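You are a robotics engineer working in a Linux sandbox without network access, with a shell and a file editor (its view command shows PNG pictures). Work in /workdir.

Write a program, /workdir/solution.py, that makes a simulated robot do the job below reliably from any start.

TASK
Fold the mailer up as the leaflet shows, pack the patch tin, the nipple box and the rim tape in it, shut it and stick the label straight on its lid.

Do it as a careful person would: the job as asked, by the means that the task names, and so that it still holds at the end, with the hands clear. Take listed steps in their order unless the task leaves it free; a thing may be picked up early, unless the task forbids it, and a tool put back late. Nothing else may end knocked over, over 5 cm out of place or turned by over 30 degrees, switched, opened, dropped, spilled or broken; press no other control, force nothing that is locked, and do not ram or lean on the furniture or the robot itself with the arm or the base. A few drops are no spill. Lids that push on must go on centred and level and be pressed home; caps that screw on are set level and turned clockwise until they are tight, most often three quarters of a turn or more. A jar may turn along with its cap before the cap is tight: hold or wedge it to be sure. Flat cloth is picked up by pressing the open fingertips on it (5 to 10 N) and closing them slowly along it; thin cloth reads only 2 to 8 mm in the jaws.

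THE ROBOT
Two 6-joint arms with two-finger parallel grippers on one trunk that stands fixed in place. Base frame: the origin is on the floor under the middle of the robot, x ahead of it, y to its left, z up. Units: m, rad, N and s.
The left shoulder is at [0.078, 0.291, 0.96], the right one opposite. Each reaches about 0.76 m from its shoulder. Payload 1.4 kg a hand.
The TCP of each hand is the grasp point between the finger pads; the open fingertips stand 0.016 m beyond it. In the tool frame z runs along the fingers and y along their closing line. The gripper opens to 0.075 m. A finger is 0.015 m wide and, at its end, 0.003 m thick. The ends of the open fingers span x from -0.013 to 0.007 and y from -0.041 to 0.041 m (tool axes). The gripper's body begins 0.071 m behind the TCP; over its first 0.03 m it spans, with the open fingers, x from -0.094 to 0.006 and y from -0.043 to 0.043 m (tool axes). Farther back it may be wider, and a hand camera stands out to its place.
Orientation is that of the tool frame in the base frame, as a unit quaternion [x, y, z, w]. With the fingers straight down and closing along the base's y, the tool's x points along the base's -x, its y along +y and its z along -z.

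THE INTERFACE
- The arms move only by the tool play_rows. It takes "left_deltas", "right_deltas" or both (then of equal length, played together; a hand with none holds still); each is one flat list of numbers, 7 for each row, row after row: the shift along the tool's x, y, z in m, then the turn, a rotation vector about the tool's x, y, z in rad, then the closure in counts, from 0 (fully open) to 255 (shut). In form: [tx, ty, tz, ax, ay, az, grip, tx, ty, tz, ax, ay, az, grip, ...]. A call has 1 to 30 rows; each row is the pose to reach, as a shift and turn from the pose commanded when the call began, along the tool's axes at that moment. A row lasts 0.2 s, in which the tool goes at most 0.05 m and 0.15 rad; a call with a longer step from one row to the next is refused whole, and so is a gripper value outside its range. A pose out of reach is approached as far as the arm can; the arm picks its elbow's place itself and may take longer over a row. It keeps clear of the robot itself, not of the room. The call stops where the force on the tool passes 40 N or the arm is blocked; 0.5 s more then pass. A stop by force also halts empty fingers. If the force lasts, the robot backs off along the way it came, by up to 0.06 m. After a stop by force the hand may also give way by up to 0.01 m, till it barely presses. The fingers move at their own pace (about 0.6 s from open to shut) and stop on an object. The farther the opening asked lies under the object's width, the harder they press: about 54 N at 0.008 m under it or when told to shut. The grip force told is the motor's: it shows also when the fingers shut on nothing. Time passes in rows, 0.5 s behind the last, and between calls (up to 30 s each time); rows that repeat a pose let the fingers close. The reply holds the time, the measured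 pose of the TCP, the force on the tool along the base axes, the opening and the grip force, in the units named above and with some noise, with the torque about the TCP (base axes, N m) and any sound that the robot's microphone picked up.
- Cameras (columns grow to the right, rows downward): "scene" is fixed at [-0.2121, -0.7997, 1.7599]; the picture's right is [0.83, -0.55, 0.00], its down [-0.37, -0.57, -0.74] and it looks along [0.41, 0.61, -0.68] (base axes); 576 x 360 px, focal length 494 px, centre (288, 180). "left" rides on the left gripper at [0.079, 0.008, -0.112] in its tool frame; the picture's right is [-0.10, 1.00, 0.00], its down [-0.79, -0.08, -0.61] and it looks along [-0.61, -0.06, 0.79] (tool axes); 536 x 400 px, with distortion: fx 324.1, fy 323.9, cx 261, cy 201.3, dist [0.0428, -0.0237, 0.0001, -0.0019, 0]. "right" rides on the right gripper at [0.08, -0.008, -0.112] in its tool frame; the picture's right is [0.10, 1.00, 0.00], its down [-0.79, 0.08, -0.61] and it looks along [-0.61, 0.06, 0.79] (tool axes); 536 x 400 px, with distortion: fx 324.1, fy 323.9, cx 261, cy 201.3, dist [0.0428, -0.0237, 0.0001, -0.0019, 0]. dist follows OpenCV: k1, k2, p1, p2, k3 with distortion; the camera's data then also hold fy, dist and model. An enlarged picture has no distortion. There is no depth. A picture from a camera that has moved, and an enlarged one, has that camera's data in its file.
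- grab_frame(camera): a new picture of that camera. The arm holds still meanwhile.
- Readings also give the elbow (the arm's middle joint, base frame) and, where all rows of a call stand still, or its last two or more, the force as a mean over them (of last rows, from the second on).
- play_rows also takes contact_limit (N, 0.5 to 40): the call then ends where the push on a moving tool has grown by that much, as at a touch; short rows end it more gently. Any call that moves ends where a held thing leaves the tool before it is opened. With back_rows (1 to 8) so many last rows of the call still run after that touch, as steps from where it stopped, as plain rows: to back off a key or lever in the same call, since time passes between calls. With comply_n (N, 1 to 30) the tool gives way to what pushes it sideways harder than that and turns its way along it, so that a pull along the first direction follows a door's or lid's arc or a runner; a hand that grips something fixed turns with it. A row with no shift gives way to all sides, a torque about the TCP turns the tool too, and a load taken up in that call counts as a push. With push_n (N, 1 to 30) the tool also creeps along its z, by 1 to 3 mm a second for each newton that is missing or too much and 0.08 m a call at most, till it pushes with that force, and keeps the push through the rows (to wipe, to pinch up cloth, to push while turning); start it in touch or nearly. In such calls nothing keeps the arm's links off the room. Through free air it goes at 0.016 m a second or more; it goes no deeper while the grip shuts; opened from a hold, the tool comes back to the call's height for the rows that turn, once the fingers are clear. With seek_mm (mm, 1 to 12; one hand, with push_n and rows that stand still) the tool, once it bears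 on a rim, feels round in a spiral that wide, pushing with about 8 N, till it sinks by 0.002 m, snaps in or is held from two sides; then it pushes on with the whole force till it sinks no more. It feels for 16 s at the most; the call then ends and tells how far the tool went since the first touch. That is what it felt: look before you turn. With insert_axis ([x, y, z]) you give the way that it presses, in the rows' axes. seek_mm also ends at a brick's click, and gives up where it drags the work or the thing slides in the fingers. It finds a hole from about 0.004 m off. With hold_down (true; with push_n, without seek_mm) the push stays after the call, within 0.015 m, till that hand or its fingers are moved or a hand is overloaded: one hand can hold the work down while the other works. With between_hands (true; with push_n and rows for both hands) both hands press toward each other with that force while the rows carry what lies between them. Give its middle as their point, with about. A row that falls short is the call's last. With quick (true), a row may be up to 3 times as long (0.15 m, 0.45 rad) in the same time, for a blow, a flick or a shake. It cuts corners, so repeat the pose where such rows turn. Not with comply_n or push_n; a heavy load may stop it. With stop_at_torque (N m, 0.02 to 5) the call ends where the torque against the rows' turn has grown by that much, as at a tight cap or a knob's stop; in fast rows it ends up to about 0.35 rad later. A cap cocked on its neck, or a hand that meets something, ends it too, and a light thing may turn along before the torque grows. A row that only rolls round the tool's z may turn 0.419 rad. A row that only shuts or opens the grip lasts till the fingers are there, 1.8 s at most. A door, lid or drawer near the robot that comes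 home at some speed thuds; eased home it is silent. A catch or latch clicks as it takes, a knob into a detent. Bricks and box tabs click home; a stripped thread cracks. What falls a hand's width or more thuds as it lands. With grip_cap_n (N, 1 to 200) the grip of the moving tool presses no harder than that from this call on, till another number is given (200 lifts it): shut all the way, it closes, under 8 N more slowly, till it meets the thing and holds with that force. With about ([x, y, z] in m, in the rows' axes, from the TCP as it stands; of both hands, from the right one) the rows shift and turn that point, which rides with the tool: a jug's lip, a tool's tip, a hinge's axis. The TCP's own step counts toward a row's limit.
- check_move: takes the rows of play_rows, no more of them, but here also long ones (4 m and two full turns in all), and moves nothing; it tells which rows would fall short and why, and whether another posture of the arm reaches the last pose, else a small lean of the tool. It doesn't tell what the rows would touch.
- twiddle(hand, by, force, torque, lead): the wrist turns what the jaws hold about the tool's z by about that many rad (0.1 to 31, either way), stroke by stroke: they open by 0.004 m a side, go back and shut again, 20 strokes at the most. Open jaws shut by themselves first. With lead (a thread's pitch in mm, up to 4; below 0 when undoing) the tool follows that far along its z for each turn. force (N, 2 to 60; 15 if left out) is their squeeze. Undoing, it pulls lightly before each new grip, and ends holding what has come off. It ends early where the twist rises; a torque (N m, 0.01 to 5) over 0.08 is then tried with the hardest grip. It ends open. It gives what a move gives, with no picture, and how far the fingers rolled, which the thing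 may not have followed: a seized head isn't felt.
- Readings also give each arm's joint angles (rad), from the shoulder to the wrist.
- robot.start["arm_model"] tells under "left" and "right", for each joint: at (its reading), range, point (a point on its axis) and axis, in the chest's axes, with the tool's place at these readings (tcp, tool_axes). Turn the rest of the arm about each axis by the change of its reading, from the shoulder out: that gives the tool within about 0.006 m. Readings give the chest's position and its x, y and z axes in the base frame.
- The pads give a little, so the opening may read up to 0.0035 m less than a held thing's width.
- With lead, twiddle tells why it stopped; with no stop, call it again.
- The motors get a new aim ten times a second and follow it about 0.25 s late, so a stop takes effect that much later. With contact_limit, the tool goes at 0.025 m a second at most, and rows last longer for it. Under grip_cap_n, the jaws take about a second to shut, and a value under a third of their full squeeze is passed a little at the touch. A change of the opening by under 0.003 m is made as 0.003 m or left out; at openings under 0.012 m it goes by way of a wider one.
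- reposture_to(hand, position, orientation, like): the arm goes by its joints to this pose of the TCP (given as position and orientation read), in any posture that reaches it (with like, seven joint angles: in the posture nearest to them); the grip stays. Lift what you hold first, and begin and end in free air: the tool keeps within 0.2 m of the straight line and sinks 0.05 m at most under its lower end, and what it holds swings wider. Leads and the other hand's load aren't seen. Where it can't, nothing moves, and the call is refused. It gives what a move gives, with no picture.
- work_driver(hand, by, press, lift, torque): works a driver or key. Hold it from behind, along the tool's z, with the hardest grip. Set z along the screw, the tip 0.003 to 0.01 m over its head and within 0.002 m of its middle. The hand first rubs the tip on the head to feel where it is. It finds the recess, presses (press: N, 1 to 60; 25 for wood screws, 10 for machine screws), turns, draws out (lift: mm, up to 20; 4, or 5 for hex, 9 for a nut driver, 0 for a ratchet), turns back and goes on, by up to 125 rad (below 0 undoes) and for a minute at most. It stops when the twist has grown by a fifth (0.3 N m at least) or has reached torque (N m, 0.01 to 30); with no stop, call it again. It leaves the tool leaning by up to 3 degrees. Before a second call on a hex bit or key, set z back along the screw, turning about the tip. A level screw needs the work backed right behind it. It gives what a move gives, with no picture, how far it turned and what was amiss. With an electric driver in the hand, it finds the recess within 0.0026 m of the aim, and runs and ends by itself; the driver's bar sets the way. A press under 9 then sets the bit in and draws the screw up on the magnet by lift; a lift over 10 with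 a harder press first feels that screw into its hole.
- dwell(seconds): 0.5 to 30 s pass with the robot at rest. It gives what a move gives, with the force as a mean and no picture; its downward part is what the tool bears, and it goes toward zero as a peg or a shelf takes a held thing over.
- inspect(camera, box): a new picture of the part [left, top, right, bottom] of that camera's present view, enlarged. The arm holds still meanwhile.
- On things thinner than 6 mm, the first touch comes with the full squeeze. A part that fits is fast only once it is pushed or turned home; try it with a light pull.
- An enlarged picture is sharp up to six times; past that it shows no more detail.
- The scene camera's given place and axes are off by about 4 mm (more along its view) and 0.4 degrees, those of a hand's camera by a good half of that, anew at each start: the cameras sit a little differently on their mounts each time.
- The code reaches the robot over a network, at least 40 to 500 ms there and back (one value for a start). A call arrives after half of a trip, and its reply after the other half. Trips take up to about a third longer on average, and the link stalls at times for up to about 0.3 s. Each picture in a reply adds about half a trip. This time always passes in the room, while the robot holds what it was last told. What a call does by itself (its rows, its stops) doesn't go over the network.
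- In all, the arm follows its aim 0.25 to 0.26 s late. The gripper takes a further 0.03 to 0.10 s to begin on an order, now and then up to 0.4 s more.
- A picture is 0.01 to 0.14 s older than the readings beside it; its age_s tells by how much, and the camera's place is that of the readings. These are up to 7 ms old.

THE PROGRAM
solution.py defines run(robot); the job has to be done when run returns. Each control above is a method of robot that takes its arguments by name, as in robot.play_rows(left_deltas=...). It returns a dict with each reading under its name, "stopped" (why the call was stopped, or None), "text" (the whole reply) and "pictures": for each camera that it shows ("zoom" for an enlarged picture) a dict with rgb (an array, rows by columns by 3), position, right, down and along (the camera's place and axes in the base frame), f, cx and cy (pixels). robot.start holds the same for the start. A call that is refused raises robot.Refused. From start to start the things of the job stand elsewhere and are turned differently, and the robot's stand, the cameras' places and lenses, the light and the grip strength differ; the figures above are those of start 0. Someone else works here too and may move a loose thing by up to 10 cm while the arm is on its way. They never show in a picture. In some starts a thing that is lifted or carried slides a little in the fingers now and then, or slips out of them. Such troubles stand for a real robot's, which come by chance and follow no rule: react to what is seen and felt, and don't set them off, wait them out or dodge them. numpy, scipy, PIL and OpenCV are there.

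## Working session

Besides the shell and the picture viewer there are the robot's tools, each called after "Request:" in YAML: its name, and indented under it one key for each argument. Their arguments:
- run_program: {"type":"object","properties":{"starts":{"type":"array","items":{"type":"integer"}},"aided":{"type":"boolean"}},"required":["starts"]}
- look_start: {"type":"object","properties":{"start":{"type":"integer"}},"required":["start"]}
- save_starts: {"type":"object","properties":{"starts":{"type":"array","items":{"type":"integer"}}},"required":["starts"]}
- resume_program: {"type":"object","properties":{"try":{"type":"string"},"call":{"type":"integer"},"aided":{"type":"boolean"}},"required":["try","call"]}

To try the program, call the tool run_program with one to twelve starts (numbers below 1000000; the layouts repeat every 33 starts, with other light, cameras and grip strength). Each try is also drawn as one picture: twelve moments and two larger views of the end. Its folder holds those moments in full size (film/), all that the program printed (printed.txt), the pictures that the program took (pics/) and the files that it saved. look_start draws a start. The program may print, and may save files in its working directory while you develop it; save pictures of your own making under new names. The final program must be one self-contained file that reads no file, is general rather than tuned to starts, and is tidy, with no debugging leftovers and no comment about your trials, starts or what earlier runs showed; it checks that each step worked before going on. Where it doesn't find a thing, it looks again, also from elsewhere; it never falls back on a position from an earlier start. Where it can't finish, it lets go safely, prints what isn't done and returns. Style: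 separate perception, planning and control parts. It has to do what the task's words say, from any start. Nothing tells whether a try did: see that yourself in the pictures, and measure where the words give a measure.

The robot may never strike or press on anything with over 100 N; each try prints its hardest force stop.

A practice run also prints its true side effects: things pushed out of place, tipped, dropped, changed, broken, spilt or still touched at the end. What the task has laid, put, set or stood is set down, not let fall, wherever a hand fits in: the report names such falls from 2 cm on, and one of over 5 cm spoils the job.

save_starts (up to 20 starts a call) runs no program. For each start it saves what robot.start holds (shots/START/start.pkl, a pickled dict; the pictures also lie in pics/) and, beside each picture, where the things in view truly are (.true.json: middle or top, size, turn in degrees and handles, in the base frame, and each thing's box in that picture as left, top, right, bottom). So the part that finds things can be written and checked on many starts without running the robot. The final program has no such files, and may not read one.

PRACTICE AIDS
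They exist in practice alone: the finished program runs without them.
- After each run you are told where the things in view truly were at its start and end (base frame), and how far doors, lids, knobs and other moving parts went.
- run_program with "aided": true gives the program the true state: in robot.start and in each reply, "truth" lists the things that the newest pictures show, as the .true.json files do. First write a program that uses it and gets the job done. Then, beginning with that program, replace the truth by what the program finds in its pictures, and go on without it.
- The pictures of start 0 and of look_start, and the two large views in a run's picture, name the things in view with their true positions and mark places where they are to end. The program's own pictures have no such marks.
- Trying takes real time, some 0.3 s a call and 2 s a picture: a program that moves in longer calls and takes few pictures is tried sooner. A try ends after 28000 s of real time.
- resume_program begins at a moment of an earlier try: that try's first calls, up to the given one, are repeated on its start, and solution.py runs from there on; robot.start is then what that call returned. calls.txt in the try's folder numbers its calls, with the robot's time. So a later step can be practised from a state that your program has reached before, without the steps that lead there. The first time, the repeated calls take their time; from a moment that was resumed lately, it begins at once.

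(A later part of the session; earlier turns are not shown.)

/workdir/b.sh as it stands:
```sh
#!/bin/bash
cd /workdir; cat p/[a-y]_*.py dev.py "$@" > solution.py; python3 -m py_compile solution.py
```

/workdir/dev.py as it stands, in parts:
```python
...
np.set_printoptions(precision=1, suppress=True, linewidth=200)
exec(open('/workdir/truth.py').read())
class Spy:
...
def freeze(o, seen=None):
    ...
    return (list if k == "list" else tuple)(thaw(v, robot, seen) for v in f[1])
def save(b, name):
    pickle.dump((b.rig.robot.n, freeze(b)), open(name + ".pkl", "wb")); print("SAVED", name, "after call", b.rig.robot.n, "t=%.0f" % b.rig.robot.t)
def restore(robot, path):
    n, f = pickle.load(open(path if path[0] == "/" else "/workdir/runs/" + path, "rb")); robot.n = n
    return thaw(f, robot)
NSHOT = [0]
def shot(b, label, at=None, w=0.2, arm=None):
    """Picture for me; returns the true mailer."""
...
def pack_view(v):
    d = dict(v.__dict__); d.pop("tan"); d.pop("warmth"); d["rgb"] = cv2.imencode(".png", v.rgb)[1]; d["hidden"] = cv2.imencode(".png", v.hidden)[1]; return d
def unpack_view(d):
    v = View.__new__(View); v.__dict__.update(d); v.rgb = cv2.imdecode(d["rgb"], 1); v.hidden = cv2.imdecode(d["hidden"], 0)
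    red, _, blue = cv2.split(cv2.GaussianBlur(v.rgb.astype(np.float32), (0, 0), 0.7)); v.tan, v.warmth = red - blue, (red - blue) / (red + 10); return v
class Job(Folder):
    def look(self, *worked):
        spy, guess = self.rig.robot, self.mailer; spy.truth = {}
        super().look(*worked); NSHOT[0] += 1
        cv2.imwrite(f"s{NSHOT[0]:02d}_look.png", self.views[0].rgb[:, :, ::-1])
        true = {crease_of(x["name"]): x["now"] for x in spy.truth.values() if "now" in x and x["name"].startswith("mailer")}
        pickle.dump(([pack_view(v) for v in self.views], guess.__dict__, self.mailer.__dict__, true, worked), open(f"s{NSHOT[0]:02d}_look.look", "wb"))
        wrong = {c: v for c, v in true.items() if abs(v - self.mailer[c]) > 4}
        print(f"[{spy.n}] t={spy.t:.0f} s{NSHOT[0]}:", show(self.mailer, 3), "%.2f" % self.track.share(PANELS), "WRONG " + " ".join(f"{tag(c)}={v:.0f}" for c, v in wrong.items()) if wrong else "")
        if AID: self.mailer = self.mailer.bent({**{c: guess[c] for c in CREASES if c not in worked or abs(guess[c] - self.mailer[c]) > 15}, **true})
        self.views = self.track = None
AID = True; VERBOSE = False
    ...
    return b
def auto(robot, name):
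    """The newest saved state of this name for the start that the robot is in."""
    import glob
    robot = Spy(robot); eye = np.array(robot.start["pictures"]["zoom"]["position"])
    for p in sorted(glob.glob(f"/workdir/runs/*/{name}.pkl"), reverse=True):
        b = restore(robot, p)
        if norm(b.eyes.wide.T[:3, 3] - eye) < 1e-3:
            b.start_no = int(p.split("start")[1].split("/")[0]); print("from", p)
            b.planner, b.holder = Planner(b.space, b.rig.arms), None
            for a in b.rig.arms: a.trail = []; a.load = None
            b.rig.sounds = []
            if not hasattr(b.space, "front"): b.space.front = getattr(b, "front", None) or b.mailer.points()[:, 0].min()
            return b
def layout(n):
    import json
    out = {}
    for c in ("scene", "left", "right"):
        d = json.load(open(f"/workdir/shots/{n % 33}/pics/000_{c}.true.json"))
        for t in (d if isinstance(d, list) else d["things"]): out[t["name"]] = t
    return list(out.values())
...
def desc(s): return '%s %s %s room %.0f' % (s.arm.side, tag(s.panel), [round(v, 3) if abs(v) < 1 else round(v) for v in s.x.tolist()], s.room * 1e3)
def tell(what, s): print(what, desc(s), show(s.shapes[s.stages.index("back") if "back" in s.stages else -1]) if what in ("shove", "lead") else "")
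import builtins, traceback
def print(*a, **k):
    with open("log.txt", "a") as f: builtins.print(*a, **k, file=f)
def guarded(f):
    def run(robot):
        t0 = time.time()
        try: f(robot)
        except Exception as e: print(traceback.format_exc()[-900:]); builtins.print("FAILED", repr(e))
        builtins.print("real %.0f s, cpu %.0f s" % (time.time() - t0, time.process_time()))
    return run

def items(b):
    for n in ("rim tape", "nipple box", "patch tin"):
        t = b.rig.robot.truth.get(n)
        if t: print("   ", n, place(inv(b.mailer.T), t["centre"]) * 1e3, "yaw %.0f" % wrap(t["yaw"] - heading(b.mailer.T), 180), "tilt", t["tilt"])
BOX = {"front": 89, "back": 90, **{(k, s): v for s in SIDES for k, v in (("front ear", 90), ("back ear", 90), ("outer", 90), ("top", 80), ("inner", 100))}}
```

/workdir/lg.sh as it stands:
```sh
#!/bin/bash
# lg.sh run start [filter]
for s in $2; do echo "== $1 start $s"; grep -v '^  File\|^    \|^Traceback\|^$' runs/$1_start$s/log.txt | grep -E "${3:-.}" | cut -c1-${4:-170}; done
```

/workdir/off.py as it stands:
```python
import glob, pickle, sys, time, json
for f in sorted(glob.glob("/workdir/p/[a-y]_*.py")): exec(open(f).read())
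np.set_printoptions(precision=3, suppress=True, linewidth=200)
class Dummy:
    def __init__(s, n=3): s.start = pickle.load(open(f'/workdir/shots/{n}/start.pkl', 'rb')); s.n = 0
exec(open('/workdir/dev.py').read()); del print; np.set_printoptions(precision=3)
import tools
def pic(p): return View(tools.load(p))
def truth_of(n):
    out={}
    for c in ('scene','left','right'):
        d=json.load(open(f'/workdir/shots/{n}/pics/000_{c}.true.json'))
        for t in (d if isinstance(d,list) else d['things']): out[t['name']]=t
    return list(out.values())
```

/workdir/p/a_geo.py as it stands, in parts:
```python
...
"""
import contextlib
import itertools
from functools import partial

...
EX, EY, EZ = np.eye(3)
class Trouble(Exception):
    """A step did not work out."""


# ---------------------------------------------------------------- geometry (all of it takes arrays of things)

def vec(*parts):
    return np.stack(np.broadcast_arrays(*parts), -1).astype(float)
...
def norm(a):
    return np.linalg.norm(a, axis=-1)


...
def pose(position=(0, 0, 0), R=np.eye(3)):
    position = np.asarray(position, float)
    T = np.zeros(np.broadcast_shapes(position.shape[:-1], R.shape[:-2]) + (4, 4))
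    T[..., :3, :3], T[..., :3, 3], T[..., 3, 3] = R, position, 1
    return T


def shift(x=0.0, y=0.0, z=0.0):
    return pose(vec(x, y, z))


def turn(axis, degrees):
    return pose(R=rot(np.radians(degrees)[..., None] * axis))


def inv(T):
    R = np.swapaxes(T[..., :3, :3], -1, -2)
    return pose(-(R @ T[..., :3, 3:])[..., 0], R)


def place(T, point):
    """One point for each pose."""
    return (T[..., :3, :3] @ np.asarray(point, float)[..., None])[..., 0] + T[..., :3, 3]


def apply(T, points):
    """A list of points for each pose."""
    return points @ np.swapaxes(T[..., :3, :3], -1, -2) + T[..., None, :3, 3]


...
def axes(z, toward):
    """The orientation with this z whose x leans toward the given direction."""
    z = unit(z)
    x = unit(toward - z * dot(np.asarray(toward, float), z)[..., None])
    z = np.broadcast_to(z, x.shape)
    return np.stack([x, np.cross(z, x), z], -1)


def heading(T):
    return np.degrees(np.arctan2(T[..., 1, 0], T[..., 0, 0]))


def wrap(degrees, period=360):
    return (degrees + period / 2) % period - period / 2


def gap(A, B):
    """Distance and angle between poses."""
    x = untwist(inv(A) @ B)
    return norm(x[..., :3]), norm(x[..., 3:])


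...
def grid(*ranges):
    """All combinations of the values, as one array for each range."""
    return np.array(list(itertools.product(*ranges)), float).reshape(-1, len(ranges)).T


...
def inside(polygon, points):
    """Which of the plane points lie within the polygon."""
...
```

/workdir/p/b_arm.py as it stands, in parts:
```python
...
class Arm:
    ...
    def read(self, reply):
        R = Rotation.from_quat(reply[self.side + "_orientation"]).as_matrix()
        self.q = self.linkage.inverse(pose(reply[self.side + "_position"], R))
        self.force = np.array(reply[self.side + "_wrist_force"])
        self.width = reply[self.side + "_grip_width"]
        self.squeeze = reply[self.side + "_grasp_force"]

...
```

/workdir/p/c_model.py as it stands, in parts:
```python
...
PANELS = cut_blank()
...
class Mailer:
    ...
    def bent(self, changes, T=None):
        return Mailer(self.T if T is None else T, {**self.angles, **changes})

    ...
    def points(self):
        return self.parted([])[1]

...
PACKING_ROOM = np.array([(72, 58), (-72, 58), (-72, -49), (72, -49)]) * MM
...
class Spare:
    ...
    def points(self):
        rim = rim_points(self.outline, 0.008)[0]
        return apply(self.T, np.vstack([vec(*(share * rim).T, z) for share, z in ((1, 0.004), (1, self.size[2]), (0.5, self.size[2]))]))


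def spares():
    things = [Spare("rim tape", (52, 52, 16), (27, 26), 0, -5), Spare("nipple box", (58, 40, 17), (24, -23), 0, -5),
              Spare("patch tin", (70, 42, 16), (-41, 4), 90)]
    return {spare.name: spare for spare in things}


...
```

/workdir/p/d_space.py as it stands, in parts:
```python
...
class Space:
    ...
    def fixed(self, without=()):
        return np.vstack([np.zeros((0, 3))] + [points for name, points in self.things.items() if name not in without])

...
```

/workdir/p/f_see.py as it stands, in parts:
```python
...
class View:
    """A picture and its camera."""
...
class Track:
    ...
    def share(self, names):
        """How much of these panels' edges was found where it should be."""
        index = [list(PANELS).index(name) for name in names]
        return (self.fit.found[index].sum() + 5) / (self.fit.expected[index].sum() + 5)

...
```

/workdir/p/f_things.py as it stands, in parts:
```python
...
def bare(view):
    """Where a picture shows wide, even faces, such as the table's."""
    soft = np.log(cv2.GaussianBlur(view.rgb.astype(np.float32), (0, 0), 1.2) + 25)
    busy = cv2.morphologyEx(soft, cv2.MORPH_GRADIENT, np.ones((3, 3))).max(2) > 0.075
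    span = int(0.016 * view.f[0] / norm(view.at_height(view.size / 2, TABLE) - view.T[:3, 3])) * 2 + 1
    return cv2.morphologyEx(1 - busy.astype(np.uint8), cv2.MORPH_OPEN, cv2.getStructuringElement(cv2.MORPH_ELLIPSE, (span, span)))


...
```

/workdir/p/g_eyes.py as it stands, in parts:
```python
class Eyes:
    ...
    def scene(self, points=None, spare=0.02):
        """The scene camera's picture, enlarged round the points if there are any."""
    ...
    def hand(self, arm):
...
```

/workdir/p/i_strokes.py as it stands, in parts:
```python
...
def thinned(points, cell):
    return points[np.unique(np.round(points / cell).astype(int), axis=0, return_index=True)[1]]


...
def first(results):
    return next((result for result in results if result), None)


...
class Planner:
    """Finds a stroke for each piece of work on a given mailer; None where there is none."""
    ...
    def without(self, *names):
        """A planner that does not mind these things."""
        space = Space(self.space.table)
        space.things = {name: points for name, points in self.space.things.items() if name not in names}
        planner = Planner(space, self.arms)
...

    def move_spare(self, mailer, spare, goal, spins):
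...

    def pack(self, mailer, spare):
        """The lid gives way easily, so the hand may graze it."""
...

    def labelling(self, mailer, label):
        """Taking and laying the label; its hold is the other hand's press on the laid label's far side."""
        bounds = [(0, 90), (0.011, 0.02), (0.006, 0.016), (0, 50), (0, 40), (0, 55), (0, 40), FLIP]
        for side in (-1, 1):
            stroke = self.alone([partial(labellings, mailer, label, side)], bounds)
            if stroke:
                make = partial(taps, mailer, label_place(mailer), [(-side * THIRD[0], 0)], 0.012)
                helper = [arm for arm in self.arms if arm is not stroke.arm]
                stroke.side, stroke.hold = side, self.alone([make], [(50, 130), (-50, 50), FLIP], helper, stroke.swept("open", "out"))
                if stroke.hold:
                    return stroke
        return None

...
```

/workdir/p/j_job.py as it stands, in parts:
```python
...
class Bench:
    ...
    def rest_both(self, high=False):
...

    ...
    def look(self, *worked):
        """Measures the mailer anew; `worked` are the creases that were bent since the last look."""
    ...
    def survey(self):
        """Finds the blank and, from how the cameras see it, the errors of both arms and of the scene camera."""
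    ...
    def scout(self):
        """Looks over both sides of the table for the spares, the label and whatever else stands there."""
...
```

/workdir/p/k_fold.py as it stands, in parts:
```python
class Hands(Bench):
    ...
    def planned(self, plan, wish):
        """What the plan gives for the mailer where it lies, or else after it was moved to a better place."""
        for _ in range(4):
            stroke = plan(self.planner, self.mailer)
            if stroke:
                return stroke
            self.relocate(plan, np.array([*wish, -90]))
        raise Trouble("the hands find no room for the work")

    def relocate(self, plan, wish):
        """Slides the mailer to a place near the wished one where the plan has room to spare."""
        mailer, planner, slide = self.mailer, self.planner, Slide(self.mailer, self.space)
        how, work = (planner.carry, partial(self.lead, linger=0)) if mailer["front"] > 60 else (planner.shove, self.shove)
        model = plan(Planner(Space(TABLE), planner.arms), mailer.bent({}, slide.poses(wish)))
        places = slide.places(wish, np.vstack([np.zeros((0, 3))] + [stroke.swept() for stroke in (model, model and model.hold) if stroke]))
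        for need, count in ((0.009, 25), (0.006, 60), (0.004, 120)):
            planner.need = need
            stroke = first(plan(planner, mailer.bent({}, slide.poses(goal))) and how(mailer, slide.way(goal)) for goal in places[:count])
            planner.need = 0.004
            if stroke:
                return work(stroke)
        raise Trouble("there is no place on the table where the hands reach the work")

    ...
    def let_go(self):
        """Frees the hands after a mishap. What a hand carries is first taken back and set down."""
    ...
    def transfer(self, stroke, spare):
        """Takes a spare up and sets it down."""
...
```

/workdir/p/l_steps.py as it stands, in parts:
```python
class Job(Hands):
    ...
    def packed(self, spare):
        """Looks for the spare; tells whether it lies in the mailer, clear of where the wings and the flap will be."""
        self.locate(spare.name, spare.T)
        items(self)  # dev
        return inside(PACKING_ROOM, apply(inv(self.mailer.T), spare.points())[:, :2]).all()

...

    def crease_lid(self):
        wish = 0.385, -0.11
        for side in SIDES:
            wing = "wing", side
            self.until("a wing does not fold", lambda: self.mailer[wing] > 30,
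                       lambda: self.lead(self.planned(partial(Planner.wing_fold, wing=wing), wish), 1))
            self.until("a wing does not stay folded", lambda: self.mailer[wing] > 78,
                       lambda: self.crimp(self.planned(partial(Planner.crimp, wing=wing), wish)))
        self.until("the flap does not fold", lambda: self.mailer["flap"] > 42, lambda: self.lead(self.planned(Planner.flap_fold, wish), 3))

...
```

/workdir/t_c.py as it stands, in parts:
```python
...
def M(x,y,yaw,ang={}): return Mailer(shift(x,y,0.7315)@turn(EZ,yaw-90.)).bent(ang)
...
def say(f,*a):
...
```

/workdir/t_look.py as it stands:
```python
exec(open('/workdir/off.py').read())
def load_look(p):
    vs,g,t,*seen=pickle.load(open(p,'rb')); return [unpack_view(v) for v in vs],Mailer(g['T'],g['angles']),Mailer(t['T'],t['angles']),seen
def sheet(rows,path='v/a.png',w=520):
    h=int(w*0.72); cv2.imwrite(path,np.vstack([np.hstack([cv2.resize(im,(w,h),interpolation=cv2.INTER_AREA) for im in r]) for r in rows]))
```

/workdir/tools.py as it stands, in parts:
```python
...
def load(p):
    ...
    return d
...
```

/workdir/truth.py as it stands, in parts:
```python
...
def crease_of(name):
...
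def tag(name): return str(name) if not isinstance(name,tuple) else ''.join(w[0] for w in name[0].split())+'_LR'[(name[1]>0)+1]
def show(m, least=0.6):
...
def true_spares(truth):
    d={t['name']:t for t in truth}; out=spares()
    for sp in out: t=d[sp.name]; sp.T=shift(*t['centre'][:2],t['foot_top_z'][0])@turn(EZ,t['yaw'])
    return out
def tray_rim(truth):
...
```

```bash
cd /workdir && export OMP_NUM_THREADS=1 OPENBLAS_NUM_THREADS=1 && python3 - <<'EOF'
def sub(path, a, b, n=1):
    s=open(path).read(); assert a in s, (path, a[:50]); open(path,'w').write(s.replace(a,b) if n==0 else s.replace(a,b,n))
s=open('dev.py').read()
i=s.index('class Job(Folder)'); j=s.index('def auto(')
s=s[:i]+'''MISFIT = [0]; AID = False; VERBOSE = False; SHOTS = True
def keepview(v, label):
    NSHOT[0] += 1; cv2.imwrite(f"s{NSHOT[0]:02d}_{label}.png", v.rgb[:, :, ::-1]); pickle.dump(pack_view(v), open(f"s{NSHOT[0]:02d}_{label}.view", "wb"))
def lshot(b, label, P, arm=None, w=0.09):
    NSHOT[0] += 1
    v = b.eyes.hand(arm) if arm else b.eyes.scene(P[None], w)
    cv2.imwrite(f"s{NSHOT[0]:02d}_{label}.png", v.rgb[:, :, ::-1])
    t = [t for t in b.rig.robot.last if t["name"] == "label"]
    if t and not arm:
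        t = t[0]; Mi = inv(b.mailer.T)
        print("  ", label, "true label", place(Mi, t["centre"]) * 1e3, "yaw %.1f" % wrap(t["yaw"] - heading(b.mailer.T)), t["tilt"], t["foot_top_z"])
def _wrap(cls, name, after=None, before=None):
    f = getattr(cls, name)
    def g(self, *a, **k):
        if before: before(self, *a, **k)
        r = f(self, *a, **k)
        if after: after(self, r, *a, **k)
        return r
    setattr(cls, name, g)
LAST = {}
def _tracked(b, r): LAST["track"], LAST["guess"] = r, b.mailer
def _before_look(b, *w): b.rig.robot.truth = {}
def _looked(b, r, *worked):
    spy, guess, track = b.rig.robot, LAST["guess"], LAST["track"]; NSHOT[0] += 1
    cv2.imwrite(f"s{NSHOT[0]:02d}_look.png", track.views[0].rgb[:, :, ::-1])
    true = {crease_of(x["name"]): x["now"] for x in spy.truth.values() if "now" in x and x["name"].startswith("mailer")}
    pickle.dump(([pack_view(v) for v in track.views], guess.__dict__, b.mailer.__dict__, true, worked), open(f"s{NSHOT[0]:02d}_look.look", "wb"))
    wrong = {c: v for c, v in true.items() if abs(v - b.mailer[c]) > 6 and c not in b.firm}
    print(f"[{spy.n}] t={spy.t:.0f} s{NSHOT[0]}:", show(b.mailer.bent(dict.fromkeys(b.firm, 0)), 3), "%.2f" % track.share(PANELS), "WRONG " + " ".join(f"{tag(c)}={v:.0f}" for c, v in wrong.items()) if wrong else "")
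    if AID: b.mailer = b.mailer.bent({c: v for c, v in true.items() if c not in b.firm})
    if SHOTS: save(b, "s%02d" % NSHOT[0], True)
def _waited(rig, r, seconds):
    b = LAST.get("job")
    if b and seconds >= 2 and SHOTS: shot(b, "wait")
_wrap(Bench, "track", _tracked); _wrap(Bench, "look", _looked, _before_look); _wrap(Rig, "wait", _waited)
for _n in ("shove", "pinch", "sweep", "lead", "roll", "crimp", "tuck", "transfer", "peel", "tap"):
    _wrap(Hands, _n, None, lambda b, s, *a, _n=_n, **k: tell(_n, s))
def begin(robot):
    b = LAST["job"] = Job(Spy(robot)); b.survey(); print("misfit %.2f" % MISFIT[0]); b.scout()
    pickle.dump(([pack_view(v) for v in b.scouted], b.space.things), open("scout.views", "wb")); b.scouted = None
    return b
'''+s[j:]
s=s.replace('''def save(b, name):
    pickle.dump((b.rig.robot.n, freeze(b)), open(name + ".pkl", "wb")); print("SAVED", name, "after call", b.rig.robot.n, "t=%.0f" % b.rig.robot.t)''','''def save(b, name, quiet=False):
    wide = b.eyes.wide; b.eyes.wide = View.__new__(View); b.eyes.wide.__dict__.update({k: v for k, v in wide.__dict__.items() if k in ("T", "f", "centre", "dist", "size")})
    pickle.dump((b.rig.robot.n, freeze(b)), open(name + ".pkl", "wb")); b.eyes.wide = wide
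    if not quiet: print("SAVED", name, "after call", b.rig.robot.n, "t=%.0f" % b.rig.robot.t)''')
i=s.index('def auto('); j=s.index('def layout(')
s=s[:i]+'''def auto(robot, path):
    b = LAST["job"] = restore(Spy(robot), path + ".pkl"); b.planner = Planner(b.space, b.rig.arms); NSHOT[0] = 0
    return b
'''+s[j:]
s=s.replace('''def tell(what, s): print(what, desc(s), show(s.shapes[s.stages.index("back") if "back" in s.stages else -1]) if what in ("shove", "lead") else "")''','''def tell(what, s): print(what, desc(s), "| " + desc(s.hold) if s.hold else "", show(s.shapes[-1], 999) if gap(s.shapes[0].T, s.shapes[-1].T)[0] > 0.005 else "")''')
s=s.replace('''BOX = {"front": 89''','''def steps(b, first=None):
    names = ["raise_front", "raise_back", "turn_ears_in", "roll_sides", "pack", "crease_lid", "shut", "stick_label"]
    for name in names[names.index(first or names[0]):]:
        print("==", name); getattr(b, name)(); builtins.print(name, end=" ")
    b.rest_both(); print("== DONE"); builtins.print("DONE")
BOX = {"front": 89''')
open('dev.py','w').write(s)
sub('truth.py','d={t[\'name\']:t for t in truth}; out=spares()','d={t[\'name\']:t for t in truth}; out=list(spares().values())')
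EOF
cat > t_m.py <<'EOF'
exec(open('/workdir/t_c.py').read())
for n in range(int(sys.argv[1]),33,2):
    tr=layout(n); SP=true_spares(tr); out=[]
    for k,sp in enumerate(SP):
        b.space.things={o.name:o.points() for o in SP[k:]}; b.space.things['tray']=tray_rim(tr)
        best=None
        for y in (-0.03,0.05,-0.08):
            s=PL.pack(M(0.36,y,0,BOX),sp)
            if s: break
        rel=sp.T[:3,3]-R.linkage.foot
        out.append('%s %s'%(sp.name[0],'%d y%.0f sl%d'%(s.room*1e3,y*100,s.x[2]) if s else 'NONE r=%.2f ang=%.0f'%(norm(rel[:2]),wrap(heading(sp.T)-np.degrees(np.arctan2(rel[1],rel[0])),180))))
    print(n,' | '.join(out),flush=True)
EOF
(python3 t_m.py 0 > /tmp/k0.txt 2>&1 & python3 t_m.py 1 > /tmp/k1.txt 2>&1; wait); sort -n /tmp/k0.txt /tmp/k1.txt
```

```text
0 r 10 y-3 sl41 | n 8 y-3 sl13 | p 6 y5 sl30
1 r 10 y-3 sl41 | n 8 y-3 sl16 | p 9 y5 sl29
2 r 10 y-3 sl41 | n 8 y-3 sl16 | p 6 y-3 sl37
3 r 10 y-3 sl41 | n 8 y-3 sl18 | p 10 y-3 sl30
4 r 10 y-3 sl41 | n 8 y-3 sl16 | p 10 y-3 sl30
5 r 11 y-3 sl41 | n 7 y-3 sl14 | p 10 y-3 sl30
6 r 11 y-3 sl41 | n 8 y-3 sl18 | p 10 y-3 sl30
7 r 10 y-3 sl41 | n 7 y-3 sl14 | p 9 y-3 sl29
8 r 11 y-3 sl41 | n 7 y-3 sl14 | p 9 y-3 sl29
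9 r 11 y-3 sl41 | n 8 y-3 sl18 | p 10 y-3 sl30
10 r 11 y-3 sl41 | n 8 y-3 sl18 | p NONE r=0.22 ang=29
11 r 11 y-3 sl41 | n 8 y-3 sl15 | p 10 y-3 sl30
12 r 10 y-3 sl41 | n 8 y-3 sl18 | p 10 y-3 sl30
13 r 11 y-3 sl41 | n 7 y-3 sl14 | p 9 y-3 sl31
14 r 10 y-3 sl41 | n 7 y-3 sl14 | p 9 y-3 sl29
15 r 10 y-3 sl41 | n 8 y-3 sl16 | p 10 y-3 sl30
16 r 9 y-3 sl40 | n 7 y-3 sl14 | p 10 y-3 sl30
17 r 11 y-3 sl41 | n 8 y-3 sl18 | p 9 y-3 sl29
18 r 11 y-3 sl41 | n 7 y-3 sl14 | p 10 y-3 sl30
19 r 11 y-3 sl41 | n 8 y-3 sl16 | p 11 y-3 sl33
20 r 10 y-3 sl41 | n 8 y-3 sl16 | p 9 y-3 sl29
21 r 10 y-3 sl41 | n 8 y-3 sl16 | p 10 y-3 sl30
22 r 11 y-3 sl41 | n 8 y-3 sl14 | p 10 y-3 sl31
23 r 11 y-3 sl41 | n 7 y-3 sl14 | p 10 y-3 sl30
24 r 7 y-3 sl42 | n 7 y-3 sl14 | p 10 y-3 sl30
25 r 10 y-3 sl41 | n 7 y-3 sl14 | p 10 y-3 sl30
26 r 10 y-3 sl41 | n 7 y-3 sl14 | p 9 y-3 sl29
27 r 11 y-3 sl41 | n 8 y-3 sl16 | p 9 y-3 sl29
28 r 9 y-3 sl40 | n 8 y-3 sl16 | p 10 y-3 sl30
29 r 11 y-3 sl41 | n 8 y-3 sl16 | p 9 y-3 sl29
30 r 10 y-3 sl41 | n 9 y-3 sl19 | p 5 y-3 sl34
31 r 11 y-3 sl41 | n 6 y-3 sl16 | p 10 y-3 sl30
32 r 10 y-3 sl41 | n 8 y-3 sl18 | p 10 y-3 sl30
```

```bash
cd /workdir && export OMP_NUM_THREADS=1 OPENBLAS_NUM_THREADS=1 && python3 - <<'EOF'
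def sub(path, a, b, n=1):
    s=open(path).read(); assert a in s, (path, a[:50]); open(path,'w').write(s.replace(a,b) if n==0 else s.replace(a,b,n))
sub('p/a_geo.py','''    """A step did not work out."""
''','''    """A step did not work out."""


class NoRoom(Trouble):
    """The hands cannot get at the work."""
''')
sub('p/k_fold.py','raise Trouble("the hands find no room for the work")','raise NoRoom("the hands find no room for the work")')
sub('p/k_fold.py','raise Trouble("there is no place on the table where','raise NoRoom("there is no place on the table where')
sub('p/i_strokes.py','''    def labelling(self, mailer, label):''','''    def turn_spare(self, mailer, spare, later):
        """Sets a spare down on a free spot from which it can be packed once the mailer is at the later place."""
        foot = min((arm.linkage.foot for arm in self.arms), key=lambda foot: norm(foot - spare.T[:3, 3]))
        things = cKDTree(np.vstack([self.without(spare.name).space.fixed(), mailer.points(), later.points()])[:, :2])
        spots = grid(np.arange(0.27, 0.5, 0.015), np.arange(-0.48, 0.49, 0.015), [spare.T[2, 3]]).T
        spots = thinned(spots[things.query(spots[:, :2])[0] > 0.05], 0.06)
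        for spot in spots[np.argsort(np.abs(norm((spots - foot)[:, :2]) - 0.34) + 0.3 * norm(spots - spare.T[:3, 3]))[:6]]:
            for angle in (0, 35, -35, 70, -70):
                moved_spare = copy.copy(spare)
                moved_spare.T = pose(spot, axes(EZ, spot - foot)) @ turn(EZ, angle + 90 - spare.spin)
                stroke = self.pack(later, moved_spare) and first(
                    self.move_spare(mailer, spare, moved_spare.T @ turn(EZ, spin), (spin % 180, spin % 180 + 180)) for spin in (90, 270, 0, 180))
                if stroke:
                    return stroke
        raise NoRoom(f"the hands cannot get at the {spare.name}")

    def labelling(self, mailer, label):''')
sub('p/a_geo.py','import contextlib\n','import contextlib\nimport copy\n')
s=open('p/l_steps.py').read()
i=s.index('        return inside(PACKING_ROOM'); j=s.index('    def crease_lid')
s=s[:i]+'''        within = inside(PACKING_ROOM, apply(inv(self.mailer.T), spare.points())[:, :2])
        return within.all() or (within.any() and not self.planner.pack(self.mailer, spare))

    def fetch(self, spare):
        """Puts a spare in its slot; one that lies awkwardly for that is first laid down anew."""
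        wish = 0.36, -0.03
        try:
            stroke = self.planned(partial(Planner.pack, spare=spare), wish)
        except NoRoom:
            stroke = self.planner.turn_spare(self.mailer, spare, self.mailer.bent({}, shift(*wish, self.mailer.T[2, 3]) @ turn(EZ, -90)))
        self.transfer(stroke, spare)
        self.look()

'''+s[j:]
open('p/l_steps.py','w').write(s)
open('p/z_run.py','w').write('''

def run(robot):
    job = Job(robot)
    steps = [("find the things", job.survey), ("find the things", job.scout), ("raise the front wall", job.raise_front),
             ("raise the back wall", job.raise_back), ("turn the ears in", job.turn_ears_in), ("roll the side walls", job.roll_sides),
             ("pack the spares", job.pack), ("fold the wings and the flap", job.crease_lid), ("shut the lid", job.shut),
             ("stick the label on", job.stick_label)]
    for index, (_, step) in enumerate(steps):
        try:
            step()
        except (Trouble, robot.Refused) as trouble:
            print(f"Stopped: {trouble}. Not done: {', '.join(dict.fromkeys(name for name, _ in steps[index:]))}.")
            break
    with contextlib.suppress(Trouble, robot.Refused):
        job.let_go()
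        job.rest_both(high=True)
''')
EOF
cat > t_n.py <<'EOF'
exec(open('/workdir/t_c.py').read())
tr=layout(10); SP=true_spares(tr); sp=SP[2]
b.space.things={'tray':tray_rim(tr),sp.name:sp.points()}
s=say(PL.turn_spare,M(0.36,-0.03,0,BOX),sp,M(0.36,-0.03,0,BOX)); print(sp.T[:3,3],(s['set'][0]@inv(s['pick'][0])@sp.T)[:3,3])
rnd=np.random.default_rng(1)
for k in range(24):
    sp=SP[k%3]; sp.T=shift(rnd.uniform(0.22,0.68),rnd.uniform(-0.55,-0.2),0.734)@turn(EZ,rnd.uniform(0,360)); b.space.things={sp.name:sp.points()}
    m=M(0.36,0.0,0,BOX)
    if not PL.pack(m,sp):
        rel=sp.T[:3,3]-R.linkage.foot; print(sp.name,sp.T[:2,3],'r=%.2f ang=%.0f'%(norm(rel[:2]),wrap(heading(sp.T)-np.degrees(np.arctan2(rel[1],rel[0])),180)),end=''); t0=time.time()
        try: say(PL.turn_spare,m,sp,m)
        except NoRoom: print('  no room %.0fs'%(time.time()-t0))
EOF
python3 t_n.py
```

```text
   right None [111, -0.001, 2, 0.141, 3] room 16  2.5s
[ 0.244 -0.429  0.734] [ 0.36  -0.45   0.736]
nipple box [ 0.656 -0.441] r=0.61 ang=-14   right None [27, -0.004, 34, -0.076, -6] room 16  1.4s
nipple box [ 0.249 -0.326] r=0.19 ang=-45   right None [294, 0.001, 0.0, -3, -0.027] room 17  1.4s
```

```bash
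cd /workdir && cat > x/f0.py <<'EOF'

@guarded
def run(robot):
    b = begin(robot); b.look(); print({k: len(v) for k, v in b.space.things.items()})
EOF
cat > x/f1.py <<'EOF'

@guarded
def run(robot):
    b = begin(robot); b.look(); steps(b)
EOF
./b.sh x/f0.py && python3 -c "
import solution" && python3 -m pyflakes solution.py 2>/dev/null | head
```

```text
(no output)
```

Request:
run_program:
  starts: [0,6,10,29]
  aided: true

```text
start 0: the program ran to its end; ended at 112 s after 57 calls; force stops 0; side effects: none; picture: runs/071_start0/film.png
truly, at the start (base frame, m): mailer middle [0.38, 0.17, 0.731], turned -66.0 degrees; patch tin middle [0.483, -0.129, 0.742], turned -5.0 degrees; mailer inside top [0.383, 0.172, 0.733], turned -66.0 degrees; nipple box middle [0.474, -0.2, 0.742], turned -14.0 degrees; rim tape middle [0.458, -0.272, 0.742], turned -9.0 degrees; label middle [0.353, 0.492, 0.805], turned -124.0 degrees; mailer front wall middle [0.295, 0.133, 0.731], turned to 0.0 degrees (shut 90.0, open 0.0); mailer left front ear middle [0.251, 0.234, 0.731], turned to -0.0 degrees (shut 90.0, open 0.0); mailer right front ear middle [0.34, 0.033, 0.731], turned to -0.0 degrees (shut 90.0, open 0.0); mailer left outer wall middle [0.329, 0.285, 0.731], turned to -0.0 degrees (shut 90.0, open 0.0); mailer left wall top middle [0.313, 0.321, 0.731], turned to 0.0 degrees (shut 90.0, open 0.0); mailer right outer wall middle [0.43, 0.056, 0.731], turned to -0.0 degrees (shut 90.0, open 0.0); mailer back wall middle [0.465, 0.208, 0.731], turned to -0.0 degrees (shut 90.0, open 0.0); mailer left back ear middle [0.419, 0.308, 0.731], turned to 0.0 degrees (shut 90.0, open 0.0); mailer left inner wall middle [0.298, 0.357, 0.731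], turned to 0.0 degrees (shut 90.0, open 0.0); mailer right wall top middle [0.446, 0.019, 0.731], turned to 0.0 degrees (shut 90.0, open 0.0)
truly, at the end (base frame, m): mailer middle [0.38, 0.17, 0.731], turned -66.0 degrees; patch tin middle [0.483, -0.129, 0.742], turned -5.0 degrees; mailer inside top [0.383, 0.172, 0.733], turned -66.0 degrees; nipple box middle [0.474, -0.2, 0.742], turned -14.0 degrees; rim tape middle [0.458, -0.272, 0.742], turned -9.0 degrees; label middle [0.353, 0.492, 0.805], turned -124.0 degrees; label feeder middle [0.384, 0.471, 0.767], turned -124.0 degrees; mailer left inner wall middle [0.298, 0.357, 0.731], turned to 0.0 degrees (shut 90.0, open 0.0); mailer left wall top middle [0.313, 0.321, 0.731], turned to 0.0 degrees (shut 90.0, open 0.0); mailer left outer wall middle [0.329, 0.285, 0.731], turned to -0.0 degrees (shut 90.0, open 0.0); mailer left back ear middle [0.419, 0.308, 0.731], turned to 0.0 degrees (shut 90.0, open 0.0); mailer right front ear middle [0.34, 0.033, 0.731], turned to -0.0 degrees (shut 90.0, open 0.0); blue nipple driver middle [0.412, 0.64, 0.796], turned -90.0 degrees; mailer left front ear middle [0.251, 0.234, 0.731], turned to -0.0 degrees (shut 90.0, open 0.0); mailer left lid wing middle [0.506, 0.339, 0.731], turned to 0.0 degrees (shut 90.0, open 0.0); mailer front wall middle [0.295, 0.133, 0.731], turned to 0.0 degrees (shut 90.0, open 0.0)
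truly, parts that move: mailer front wall turns from 90 (shut) to 0 (open) degrees: 0 at the start, 0 to 0 on the way, 0 at the end; mailer left front ear turns from 90 (shut) to 0 (open) degrees: -0 at the start, -0 to -0 on the way, -0 at the end; mailer right front ear turns from 90 (shut) to 0 (open) degrees: -0 at the start, -0 to -0 on the way, -0 at the end; mailer left outer wall turns from 90 (shut) to 0 (open) degrees: -0 at the start, -0 to -0 on the way, -0 at the end; mailer left wall top turns from 90 (shut) to 0 (open) degrees: 0 at the start, 0 to 0 on the way, 0 at the end; mailer right outer wall turns from 90 (shut) to 0 (open) degrees: -0 at the start, -0 to -0 on the way, -0 at the end; mailer back wall turns from 90 (shut) to 0 (open) degrees: -0 at the start, -0 to -0 on the way, -0 at the end; mailer left back ear turns from 90 (shut) to 0 (open) degrees: 0 at the start, 0 to 0 on the way, 0 at the end
real 104 s, cpu 28 s

start 6: the program ran to its end; ended at 115 s after 57 calls; force stops 0; side effects: none; picture: runs/071_start6/film.png
truly, at the start (base frame, m): mailer middle [0.436, -0.002, 0.731], turned -57.0 degrees; patch tin middle [0.351, -0.472, 0.742], turned 160.0 degrees; mailer inside top [0.44, 0.001, 0.733], turned -57.0 degrees; nipple box middle [0.378, -0.405, 0.742], turned 151.0 degrees; rim tape middle [0.412, -0.339, 0.742], turned 156.0 degrees; label middle [0.45, 0.326, 0.805], turned -84.0 degrees; blue nipple driver middle [0.462, 0.49, 0.796], turned -90.0 degrees; rim plug middle [0.353, 0.476, 0.752], turned -90.0 degrees; rim plug middle [0.353, 0.512, 0.752], turned -90.0 degrees; driver holder middle [0.46, 0.49, 0.753], turned -90.0 degrees; rim plug middle [0.353, 0.548, 0.752], turned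 -90.0 degrees; label feeder middle [0.487, 0.33, 0.767], turned -84.0 degrees; plug rack middle [0.335, 0.53, 0.741], turned -90.0 degrees; rim plug middle [0.353, 0.584, 0.752], turned -90.0 degrees; spares tray middle [0.381, -0.404, 0.736], turned 156.0 degrees; front wheel middle [0.455, 0.745, 0.93], turned -90.0 degrees
truly, at the end (base frame, m): mailer middle [0.436, -0.002, 0.731], turned -57.0 degrees; patch tin middle [0.351, -0.472, 0.742], turned 160.0 degrees; mailer inside top [0.44, 0.001, 0.733], turned -57.0 degrees; nipple box middle [0.378, -0.405, 0.742], turned 151.0 degrees; rim tape middle [0.412, -0.339, 0.742], turned 156.0 degrees; label middle [0.45, 0.326, 0.805], turned -84.0 degrees; mailer left inner wall middle [0.325, 0.17, 0.731], turned to 0.0 degrees (shut 90.0, open 0.0); mailer left wall top middle [0.347, 0.137, 0.731], turned to 0.0 degrees (shut 90.0, open 0.0); mailer left outer wall middle [0.368, 0.103, 0.731], turned to -0.0 degrees (shut 90.0, open 0.0); mailer left back ear middle [0.453, 0.141, 0.731], turned to 0.0 degrees (shut 90.0, open 0.0); mailer left front ear middle [0.3, 0.041, 0.731], turned to -0.0 degrees (shut 90.0, open 0.0); label feeder middle [0.487, 0.33, 0.767], turned -84.0 degrees; spares tray middle [0.381, -0.404, 0.736], turned 156.0 degrees; mailer right front ear middle [0.419, -0.144, 0.731], turned to -0.0 degrees (shut 90.0, open 0.0); mailer left lid wing middle [0.534, 0.186, 0.731], turned to 0.0 degrees (shut 90.0, open 0.0); mailer front wall middle [0.359, -0.052, 0.731], turned to 0.0 degrees (shut 90.0, open 0.0)
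truly, parts that move: mailer right front ear turns from 90 (shut) to 0 (open) degrees: -0 at the start, -0 to -0 on the way, -0 at the end; mailer left inner wall turns from 90 (shut) to 0 (open) degrees: 0 at the start, 0 to 0 on the way, 0 at the end; mailer left outer wall turns from 90 (shut) to 0 (open) degrees: -0 at the start, -0 to -0 on the way, -0 at the end; mailer left wall top turns from 90 (shut) to 0 (open) degrees: 0 at the start, 0 to 0 on the way, 0 at the end; mailer left front ear turns from 90 (shut) to 0 (open) degrees: -0 at the start, -0 to -0 on the way, -0 at the end; mailer left back ear turns from 90 (shut) to 0 (open) degrees: 0 at the start, 0 to 0 on the way, 0 at the end; mailer front wall turns from 90 (shut) to 0 (open) degrees: 0 at the start, 0 to 0 on the way, 0 at the end; mailer back wall turns from 90 (shut) to 0 (open) degrees: -0 at the start, -0 to -0 on the way, -0 at the end
real 102 s, cpu 25 s

start 10: the program ran to its end; ended at 128 s after 57 calls; force stops 0; side effects: none; picture: runs/071_start10/film.png
truly, at the start (base frame, m): mailer middle [0.32, 0.044, 0.731], turned -99.0 degrees; patch tin middle [0.244, -0.429, 0.742], turned 174.0 degrees; mailer inside top [0.324, 0.043, 0.733], turned -99.0 degrees; nipple box middle [0.254, -0.357, 0.742], turned 165.0 degrees; rim tape middle [0.271, -0.285, 0.742], turned 170.0 degrees; label middle [0.299, 0.397, 0.805], turned -107.0 degrees; label feeder middle [0.334, 0.386, 0.767], turned -107.0 degrees; blue nipple driver middle [0.362, 0.54, 0.796], turned -90.0 degrees; spares tray middle [0.257, -0.356, 0.736], turned 170.0 degrees; mailer right inner wall middle [0.289, -0.158, 0.731], turned to 0.0 degrees (shut 90.0, open 0.0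); driver holder middle [0.36, 0.54, 0.753], turned -90.0 degrees; mailer left inner wall middle [0.35, 0.246, 0.731], turned to 0.0 degrees (shut 90.0, open 0.0); mailer right wall top middle [0.295, -0.119, 0.731], turned to 0.0 degrees (shut 90.0, open 0.0); plug rack middle [0.235, 0.58, 0.741], turned -90.0 degrees; mailer left wall top middle [0.344, 0.207, 0.731], turned to 0.0 degrees (shut 90.0, open 0.0); mailer right outer wall middle [0.301, -0.08, 0.731], turned to -0.0 degrees (shut 90.0, open 0.0)
truly, at the end (base frame, m): mailer middle [0.32, 0.044, 0.731], turned -99.0 degrees; patch tin middle [0.244, -0.429, 0.742], turned 174.0 degrees; mailer inside top [0.324, 0.043, 0.733], turned -99.0 degrees; nipple box middle [0.254, -0.357, 0.742], turned 165.0 degrees; rim tape middle [0.271, -0.285, 0.742], turned 170.0 degrees; label middle [0.299, 0.397, 0.805], turned -107.0 degrees; mailer right inner wall middle [0.289, -0.158, 0.731], turned to 0.0 degrees (shut 90.0, open 0.0); mailer right wall top middle [0.295, -0.119, 0.731], turned to 0.0 degrees (shut 90.0, open 0.0); mailer right outer wall middle [0.301, -0.08, 0.731], turned to -0.0 degrees (shut 90.0, open 0.0); mailer left front ear middle [0.245, 0.166, 0.731], turned to -0.0 degrees (shut 90.0, open 0.0); mailer right front ear middle [0.213, -0.051, 0.731], turned to -0.0 degrees (shut 90.0, open 0.0); mailer left wall top middle [0.344, 0.207, 0.731], turned to 0.0 degrees (shut 90.0, open 0.0); mailer left inner wall middle [0.35, 0.246, 0.731], turned to 0.0 degrees (shut 90.0, open 0.0); mailer left outer wall middle [0.338, 0.168, 0.731], turned to -0.0 degrees (shut 90.0, open 0.0); mailer right back ear middle [0.394, -0.079, 0.731], turned to 0.0 degrees (shut 90.0, open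 0.0); label feeder middle [0.334, 0.386, 0.767], turned -107.0 degrees
truly, parts that move: mailer right inner wall turns from 90 (shut) to 0 (open) degrees: 0 at the start, 0 to 0 on the way, 0 at the end; mailer left inner wall turns from 90 (shut) to 0 (open) degrees: 0 at the start, 0 to 0 on the way, 0 at the end; mailer right wall top turns from 90 (shut) to 0 (open) degrees: 0 at the start, 0 to 0 on the way, 0 at the end; mailer left wall top turns from 90 (shut) to 0 (open) degrees: 0 at the start, 0 to 0 on the way, 0 at the end; mailer right outer wall turns from 90 (shut) to 0 (open) degrees: -0 at the start, -0 to -0 on the way, -0 at the end; mailer left outer wall turns from 90 (shut) to 0 (open) degrees: -0 at the start, -0 to -0 on the way, -0 at the end; mailer left front ear turns from 90 (shut) to 0 (open) degrees: -0 at the start, -0 to -0 on the way, -0 at the end; mailer front wall turns from 90 (shut) to 0 (open) degrees: 0 at the start, 0 to 0 on the way, 0 at the end
real 106 s, cpu 22 s

start 29: the program ran to its end; ended at 129 s after 53 calls; force stops 0; side effects: none; picture: runs/071_start29/film.png
truly, at the start (base frame, m): mailer middle [0.43, 0.064, 0.731], turned -50.0 degrees; patch tin middle [0.547, -0.259, 0.742], turned -87.0 degrees; mailer inside top [0.433, 0.066, 0.733], turned -50.0 degrees; nipple box middle [0.475, -0.26, 0.742], turned -96.0 degrees; rim tape middle [0.401, -0.255, 0.742], turned -91.0 degrees; label middle [0.359, 0.428, 0.805], turned -75.0 degrees; label feeder middle [0.394, 0.438, 0.767], turned -75.0 degrees; blue nipple driver middle [0.412, 0.59, 0.796], turned -90.0 degrees; rim plug middle [0.267, 0.576, 0.752], turned -90.0 degrees; rim plug middle [0.303, 0.576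, 0.752], turned -90.0 degrees; rim plug middle [0.267, 0.612, 0.752], turned -90.0 degrees; rim plug middle [0.303, 0.612, 0.752], turned -90.0 degrees; rim plug middle [0.267, 0.648, 0.752], turned -90.0 degrees; rim plug middle [0.303, 0.648, 0.752], turned -90.0 degrees; plug rack middle [0.285, 0.63, 0.741], turned -90.0 degrees; driver holder middle [0.41, 0.59, 0.753], turned -90.0 degrees
truly, at the end (base frame, m): mailer middle [0.43, 0.064, 0.731], turned -50.0 degrees; patch tin middle [0.547, -0.259, 0.742], turned -87.0 degrees; mailer inside top [0.433, 0.066, 0.733], turned -50.0 degrees; nipple box middle [0.475, -0.26, 0.742], turned -96.0 degrees; rim tape middle [0.401, -0.255, 0.742], turned -91.0 degrees; label middle [0.359, 0.428, 0.805], turned -75.0 degrees; label feeder middle [0.394, 0.438, 0.767], turned -75.0 degrees; blue nipple driver middle [0.412, 0.59, 0.796], turned -90.0 degrees; rim plug middle [0.303, 0.576, 0.752], turned -90.0 degrees; mailer left inner wall middle [0.299, 0.22, 0.731], turned to 0.0 degrees (shut 90.0, open 0.0); rim plug middle [0.267, 0.576, 0.752], turned -90.0 degrees; mailer left wall top middle [0.324, 0.19, 0.731], turned to 0.0 degrees (shut 90.0, open 0.0); rim plug middle [0.303, 0.612, 0.752], turned -90.0 degrees; mailer left back ear middle [0.429, 0.207, 0.731], turned to 0.0 degrees (shut 90.0, open 0.0); driver holder middle [0.41, 0.59, 0.753], turned -90.0 degrees; mailer left outer wall middle [0.349, 0.16, 0.731], turned to -0.0 degrees (shut 90.0, open 0.0)
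truly, parts that move: mailer left inner wall turns from 90 (shut) to 0 (open) degrees: 0 at the start, 0 to 0 on the way, 0 at the end; mailer left wall top turns from 90 (shut) to 0 (open) degrees: 0 at the start, 0 to 0 on the way, 0 at the end; mailer left outer wall turns from 90 (shut) to 0 (open) degrees: -0 at the start, -0 to -0 on the way, -0 at the end; mailer left back ear turns from 90 (shut) to 0 (open) degrees: 0 at the start, 0 to 0 on the way, 0 at the end; mailer left front ear turns from 90 (shut) to 0 (open) degrees: -0 at the start, -0 to -0 on the way, -0 at the end; mailer back wall turns from 90 (shut) to 0 (open) degrees: -0 at the start, -0 to -0 on the way, -0 at the end; mailer front wall turns from 90 (shut) to 0 (open) degrees: 0 at the start, 0 to 0 on the way, 0 at the end; mailer left lid wing turns from 90 (shut) to 0 (open) degrees: 0 at the start, 0 to 0 on the way, 0 at the end
FAILED Trouble('out of reach')
real 104 s, cpu 24 s
```

```bash
cd /workdir; ./lg.sh 071 "0 6 10 29" . 200; tail -12 runs/071_start29/log.txt | cut -c1-200
```

```text
== 071 start 0
misfit 1.06
scout rim tape [ 466.5 -279.2  750. ] 0 [0.06, 0.46]
scout nipple box [ 484.7 -207.3  751. ] -15 [0.22, 0.45]
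scout patch tin [ 495.2 -134.9  750. ] -6 [0.12, 0.47]
scout label [371.8 486.2 805. ] -125 [0.75, 0.22]
[57] t=112 s1: at 389.9,164.9,22.8  0.92 
{'rim tape': 72, 'nipple box': 72, 'patch tin': 84, 'feeder': 661, 'tray': 72, 'clutter': 15857}
== 071 start 6
misfit 1.05
scout rim tape [ 412.9 -341.1  750. ] 0 [0.08, 0.48]
scout nipple box [ 379.9 -406.1  751. ] 152 [0.21, 0.23]
scout patch tin [ 353.2 -474.   750. ] 161 [0.15, 0.45]
scout label [446.1 326.1 805. ] -83 [0.65, 0.15]
[57] t=114 s1: at 433.7,-3.0,33.5  0.91 
{'rim tape': 72, 'patch tin': 84, 'feeder': 661, 'tray': 72, 'clutter': 12988}
== 071 start 10
misfit 1.16
scout rim tape [ 258.1 -288.8  750. ] 0 [0.04, 0.61]
scout nipple box [ 240.2 -362.   751. ] 164 [0.16, 0.34]
scout patch tin [ 229.1 -433.2  750. ] 173 [0.11, 0.5]
scout label [296.8 394.4 805. ] -107 [0.59, 0.17]
[57] t=126 s1: at 310.6,40.7,-9.2  0.90 
{'rim tape': 72, 'patch tin': 84, 'feeder': 661, 'tray': 72, 'clutter': 2350}
== 071 start 29
misfit 1.04
scout rim tape [ 405.9 -264.   750. ] 0 [0.08, 0.41]
scout nipple box [ 480.5 -269.1  751. ] -96 [0.27, 0.27]
scout patch tin [ 547.8 -268.3  750. ] -90 [0.14, 0.29]
scout label [371.6 422.1 805. ] -76 [0.6, 0.17]
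  [53] TEXT left hand out of reach, approached as far as the arm can: row 21 (row 21: joint 4 at its end (1 is at the shoulder); short by 0.011 m and 0.14 rad)
y", line 2617, in run
<run_path>.Trouble: out of reach
    self.go(arm, T)
    ~~~~~~~^^^^^^^^
  File "solution.py", line 1931, in go
    self.rig.swing(arm, legs, opening)
    ~~~~~~~~~~~~~~^^^^^^^^^^^^^^^^^^^^
  File "solution.py", line 739, in swing
    self.play({arm: rows[1:]}, {arm: openings})
    ~~~~~~~~~^^^^^^^^^^^^^^^^^^^^^^^^^^^^^^^^^^
  File "solution.py", line 707, in play
    raise Trouble(stopped)
<run_path>.Trouble: out of reach
```

```bash
cd /workdir && export OMP_NUM_THREADS=1 OPENBLAS_NUM_THREADS=1 && cat > t_o.py <<'EOF'
exec(open('/workdir/t_look.py').read())
run=sys.argv[1]
vs,things=pickle.load(open(f'runs/{run}/scout.views','rb')); vs=[unpack_view(v) for v in vs]
ims=[]
for v in vs:
    im=v.rgb[:,:,::-1].copy(); fr=bare(v)>0; im[~fr]=(im[~fr]*0.6+[0,0,90]).astype(np.uint8); im[v.hidden>0]=(im[v.hidden>0]*0.5+[120,0,0]).astype(np.uint8); ims.append(im)
top=np.full((300,420,3),255,np.uint8)
for n,P in things.items():
    P=P[np.argsort(P[:,2])]
    for p in P: cv2.circle(top,(int(210-p[1]*240),int(300-p[0]*300)),2,(int(255*(p[2]-.73)/.4),0,255-int(255*(p[2]-.73)/.4)) if n=='clutter' else (0,160,0),-1)
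sheet([ims[:3],ims[3:6],ims[6:]+[top]],w=480)
EOF
python3 t_o.py 071_start6
```

```text
(no output)
```

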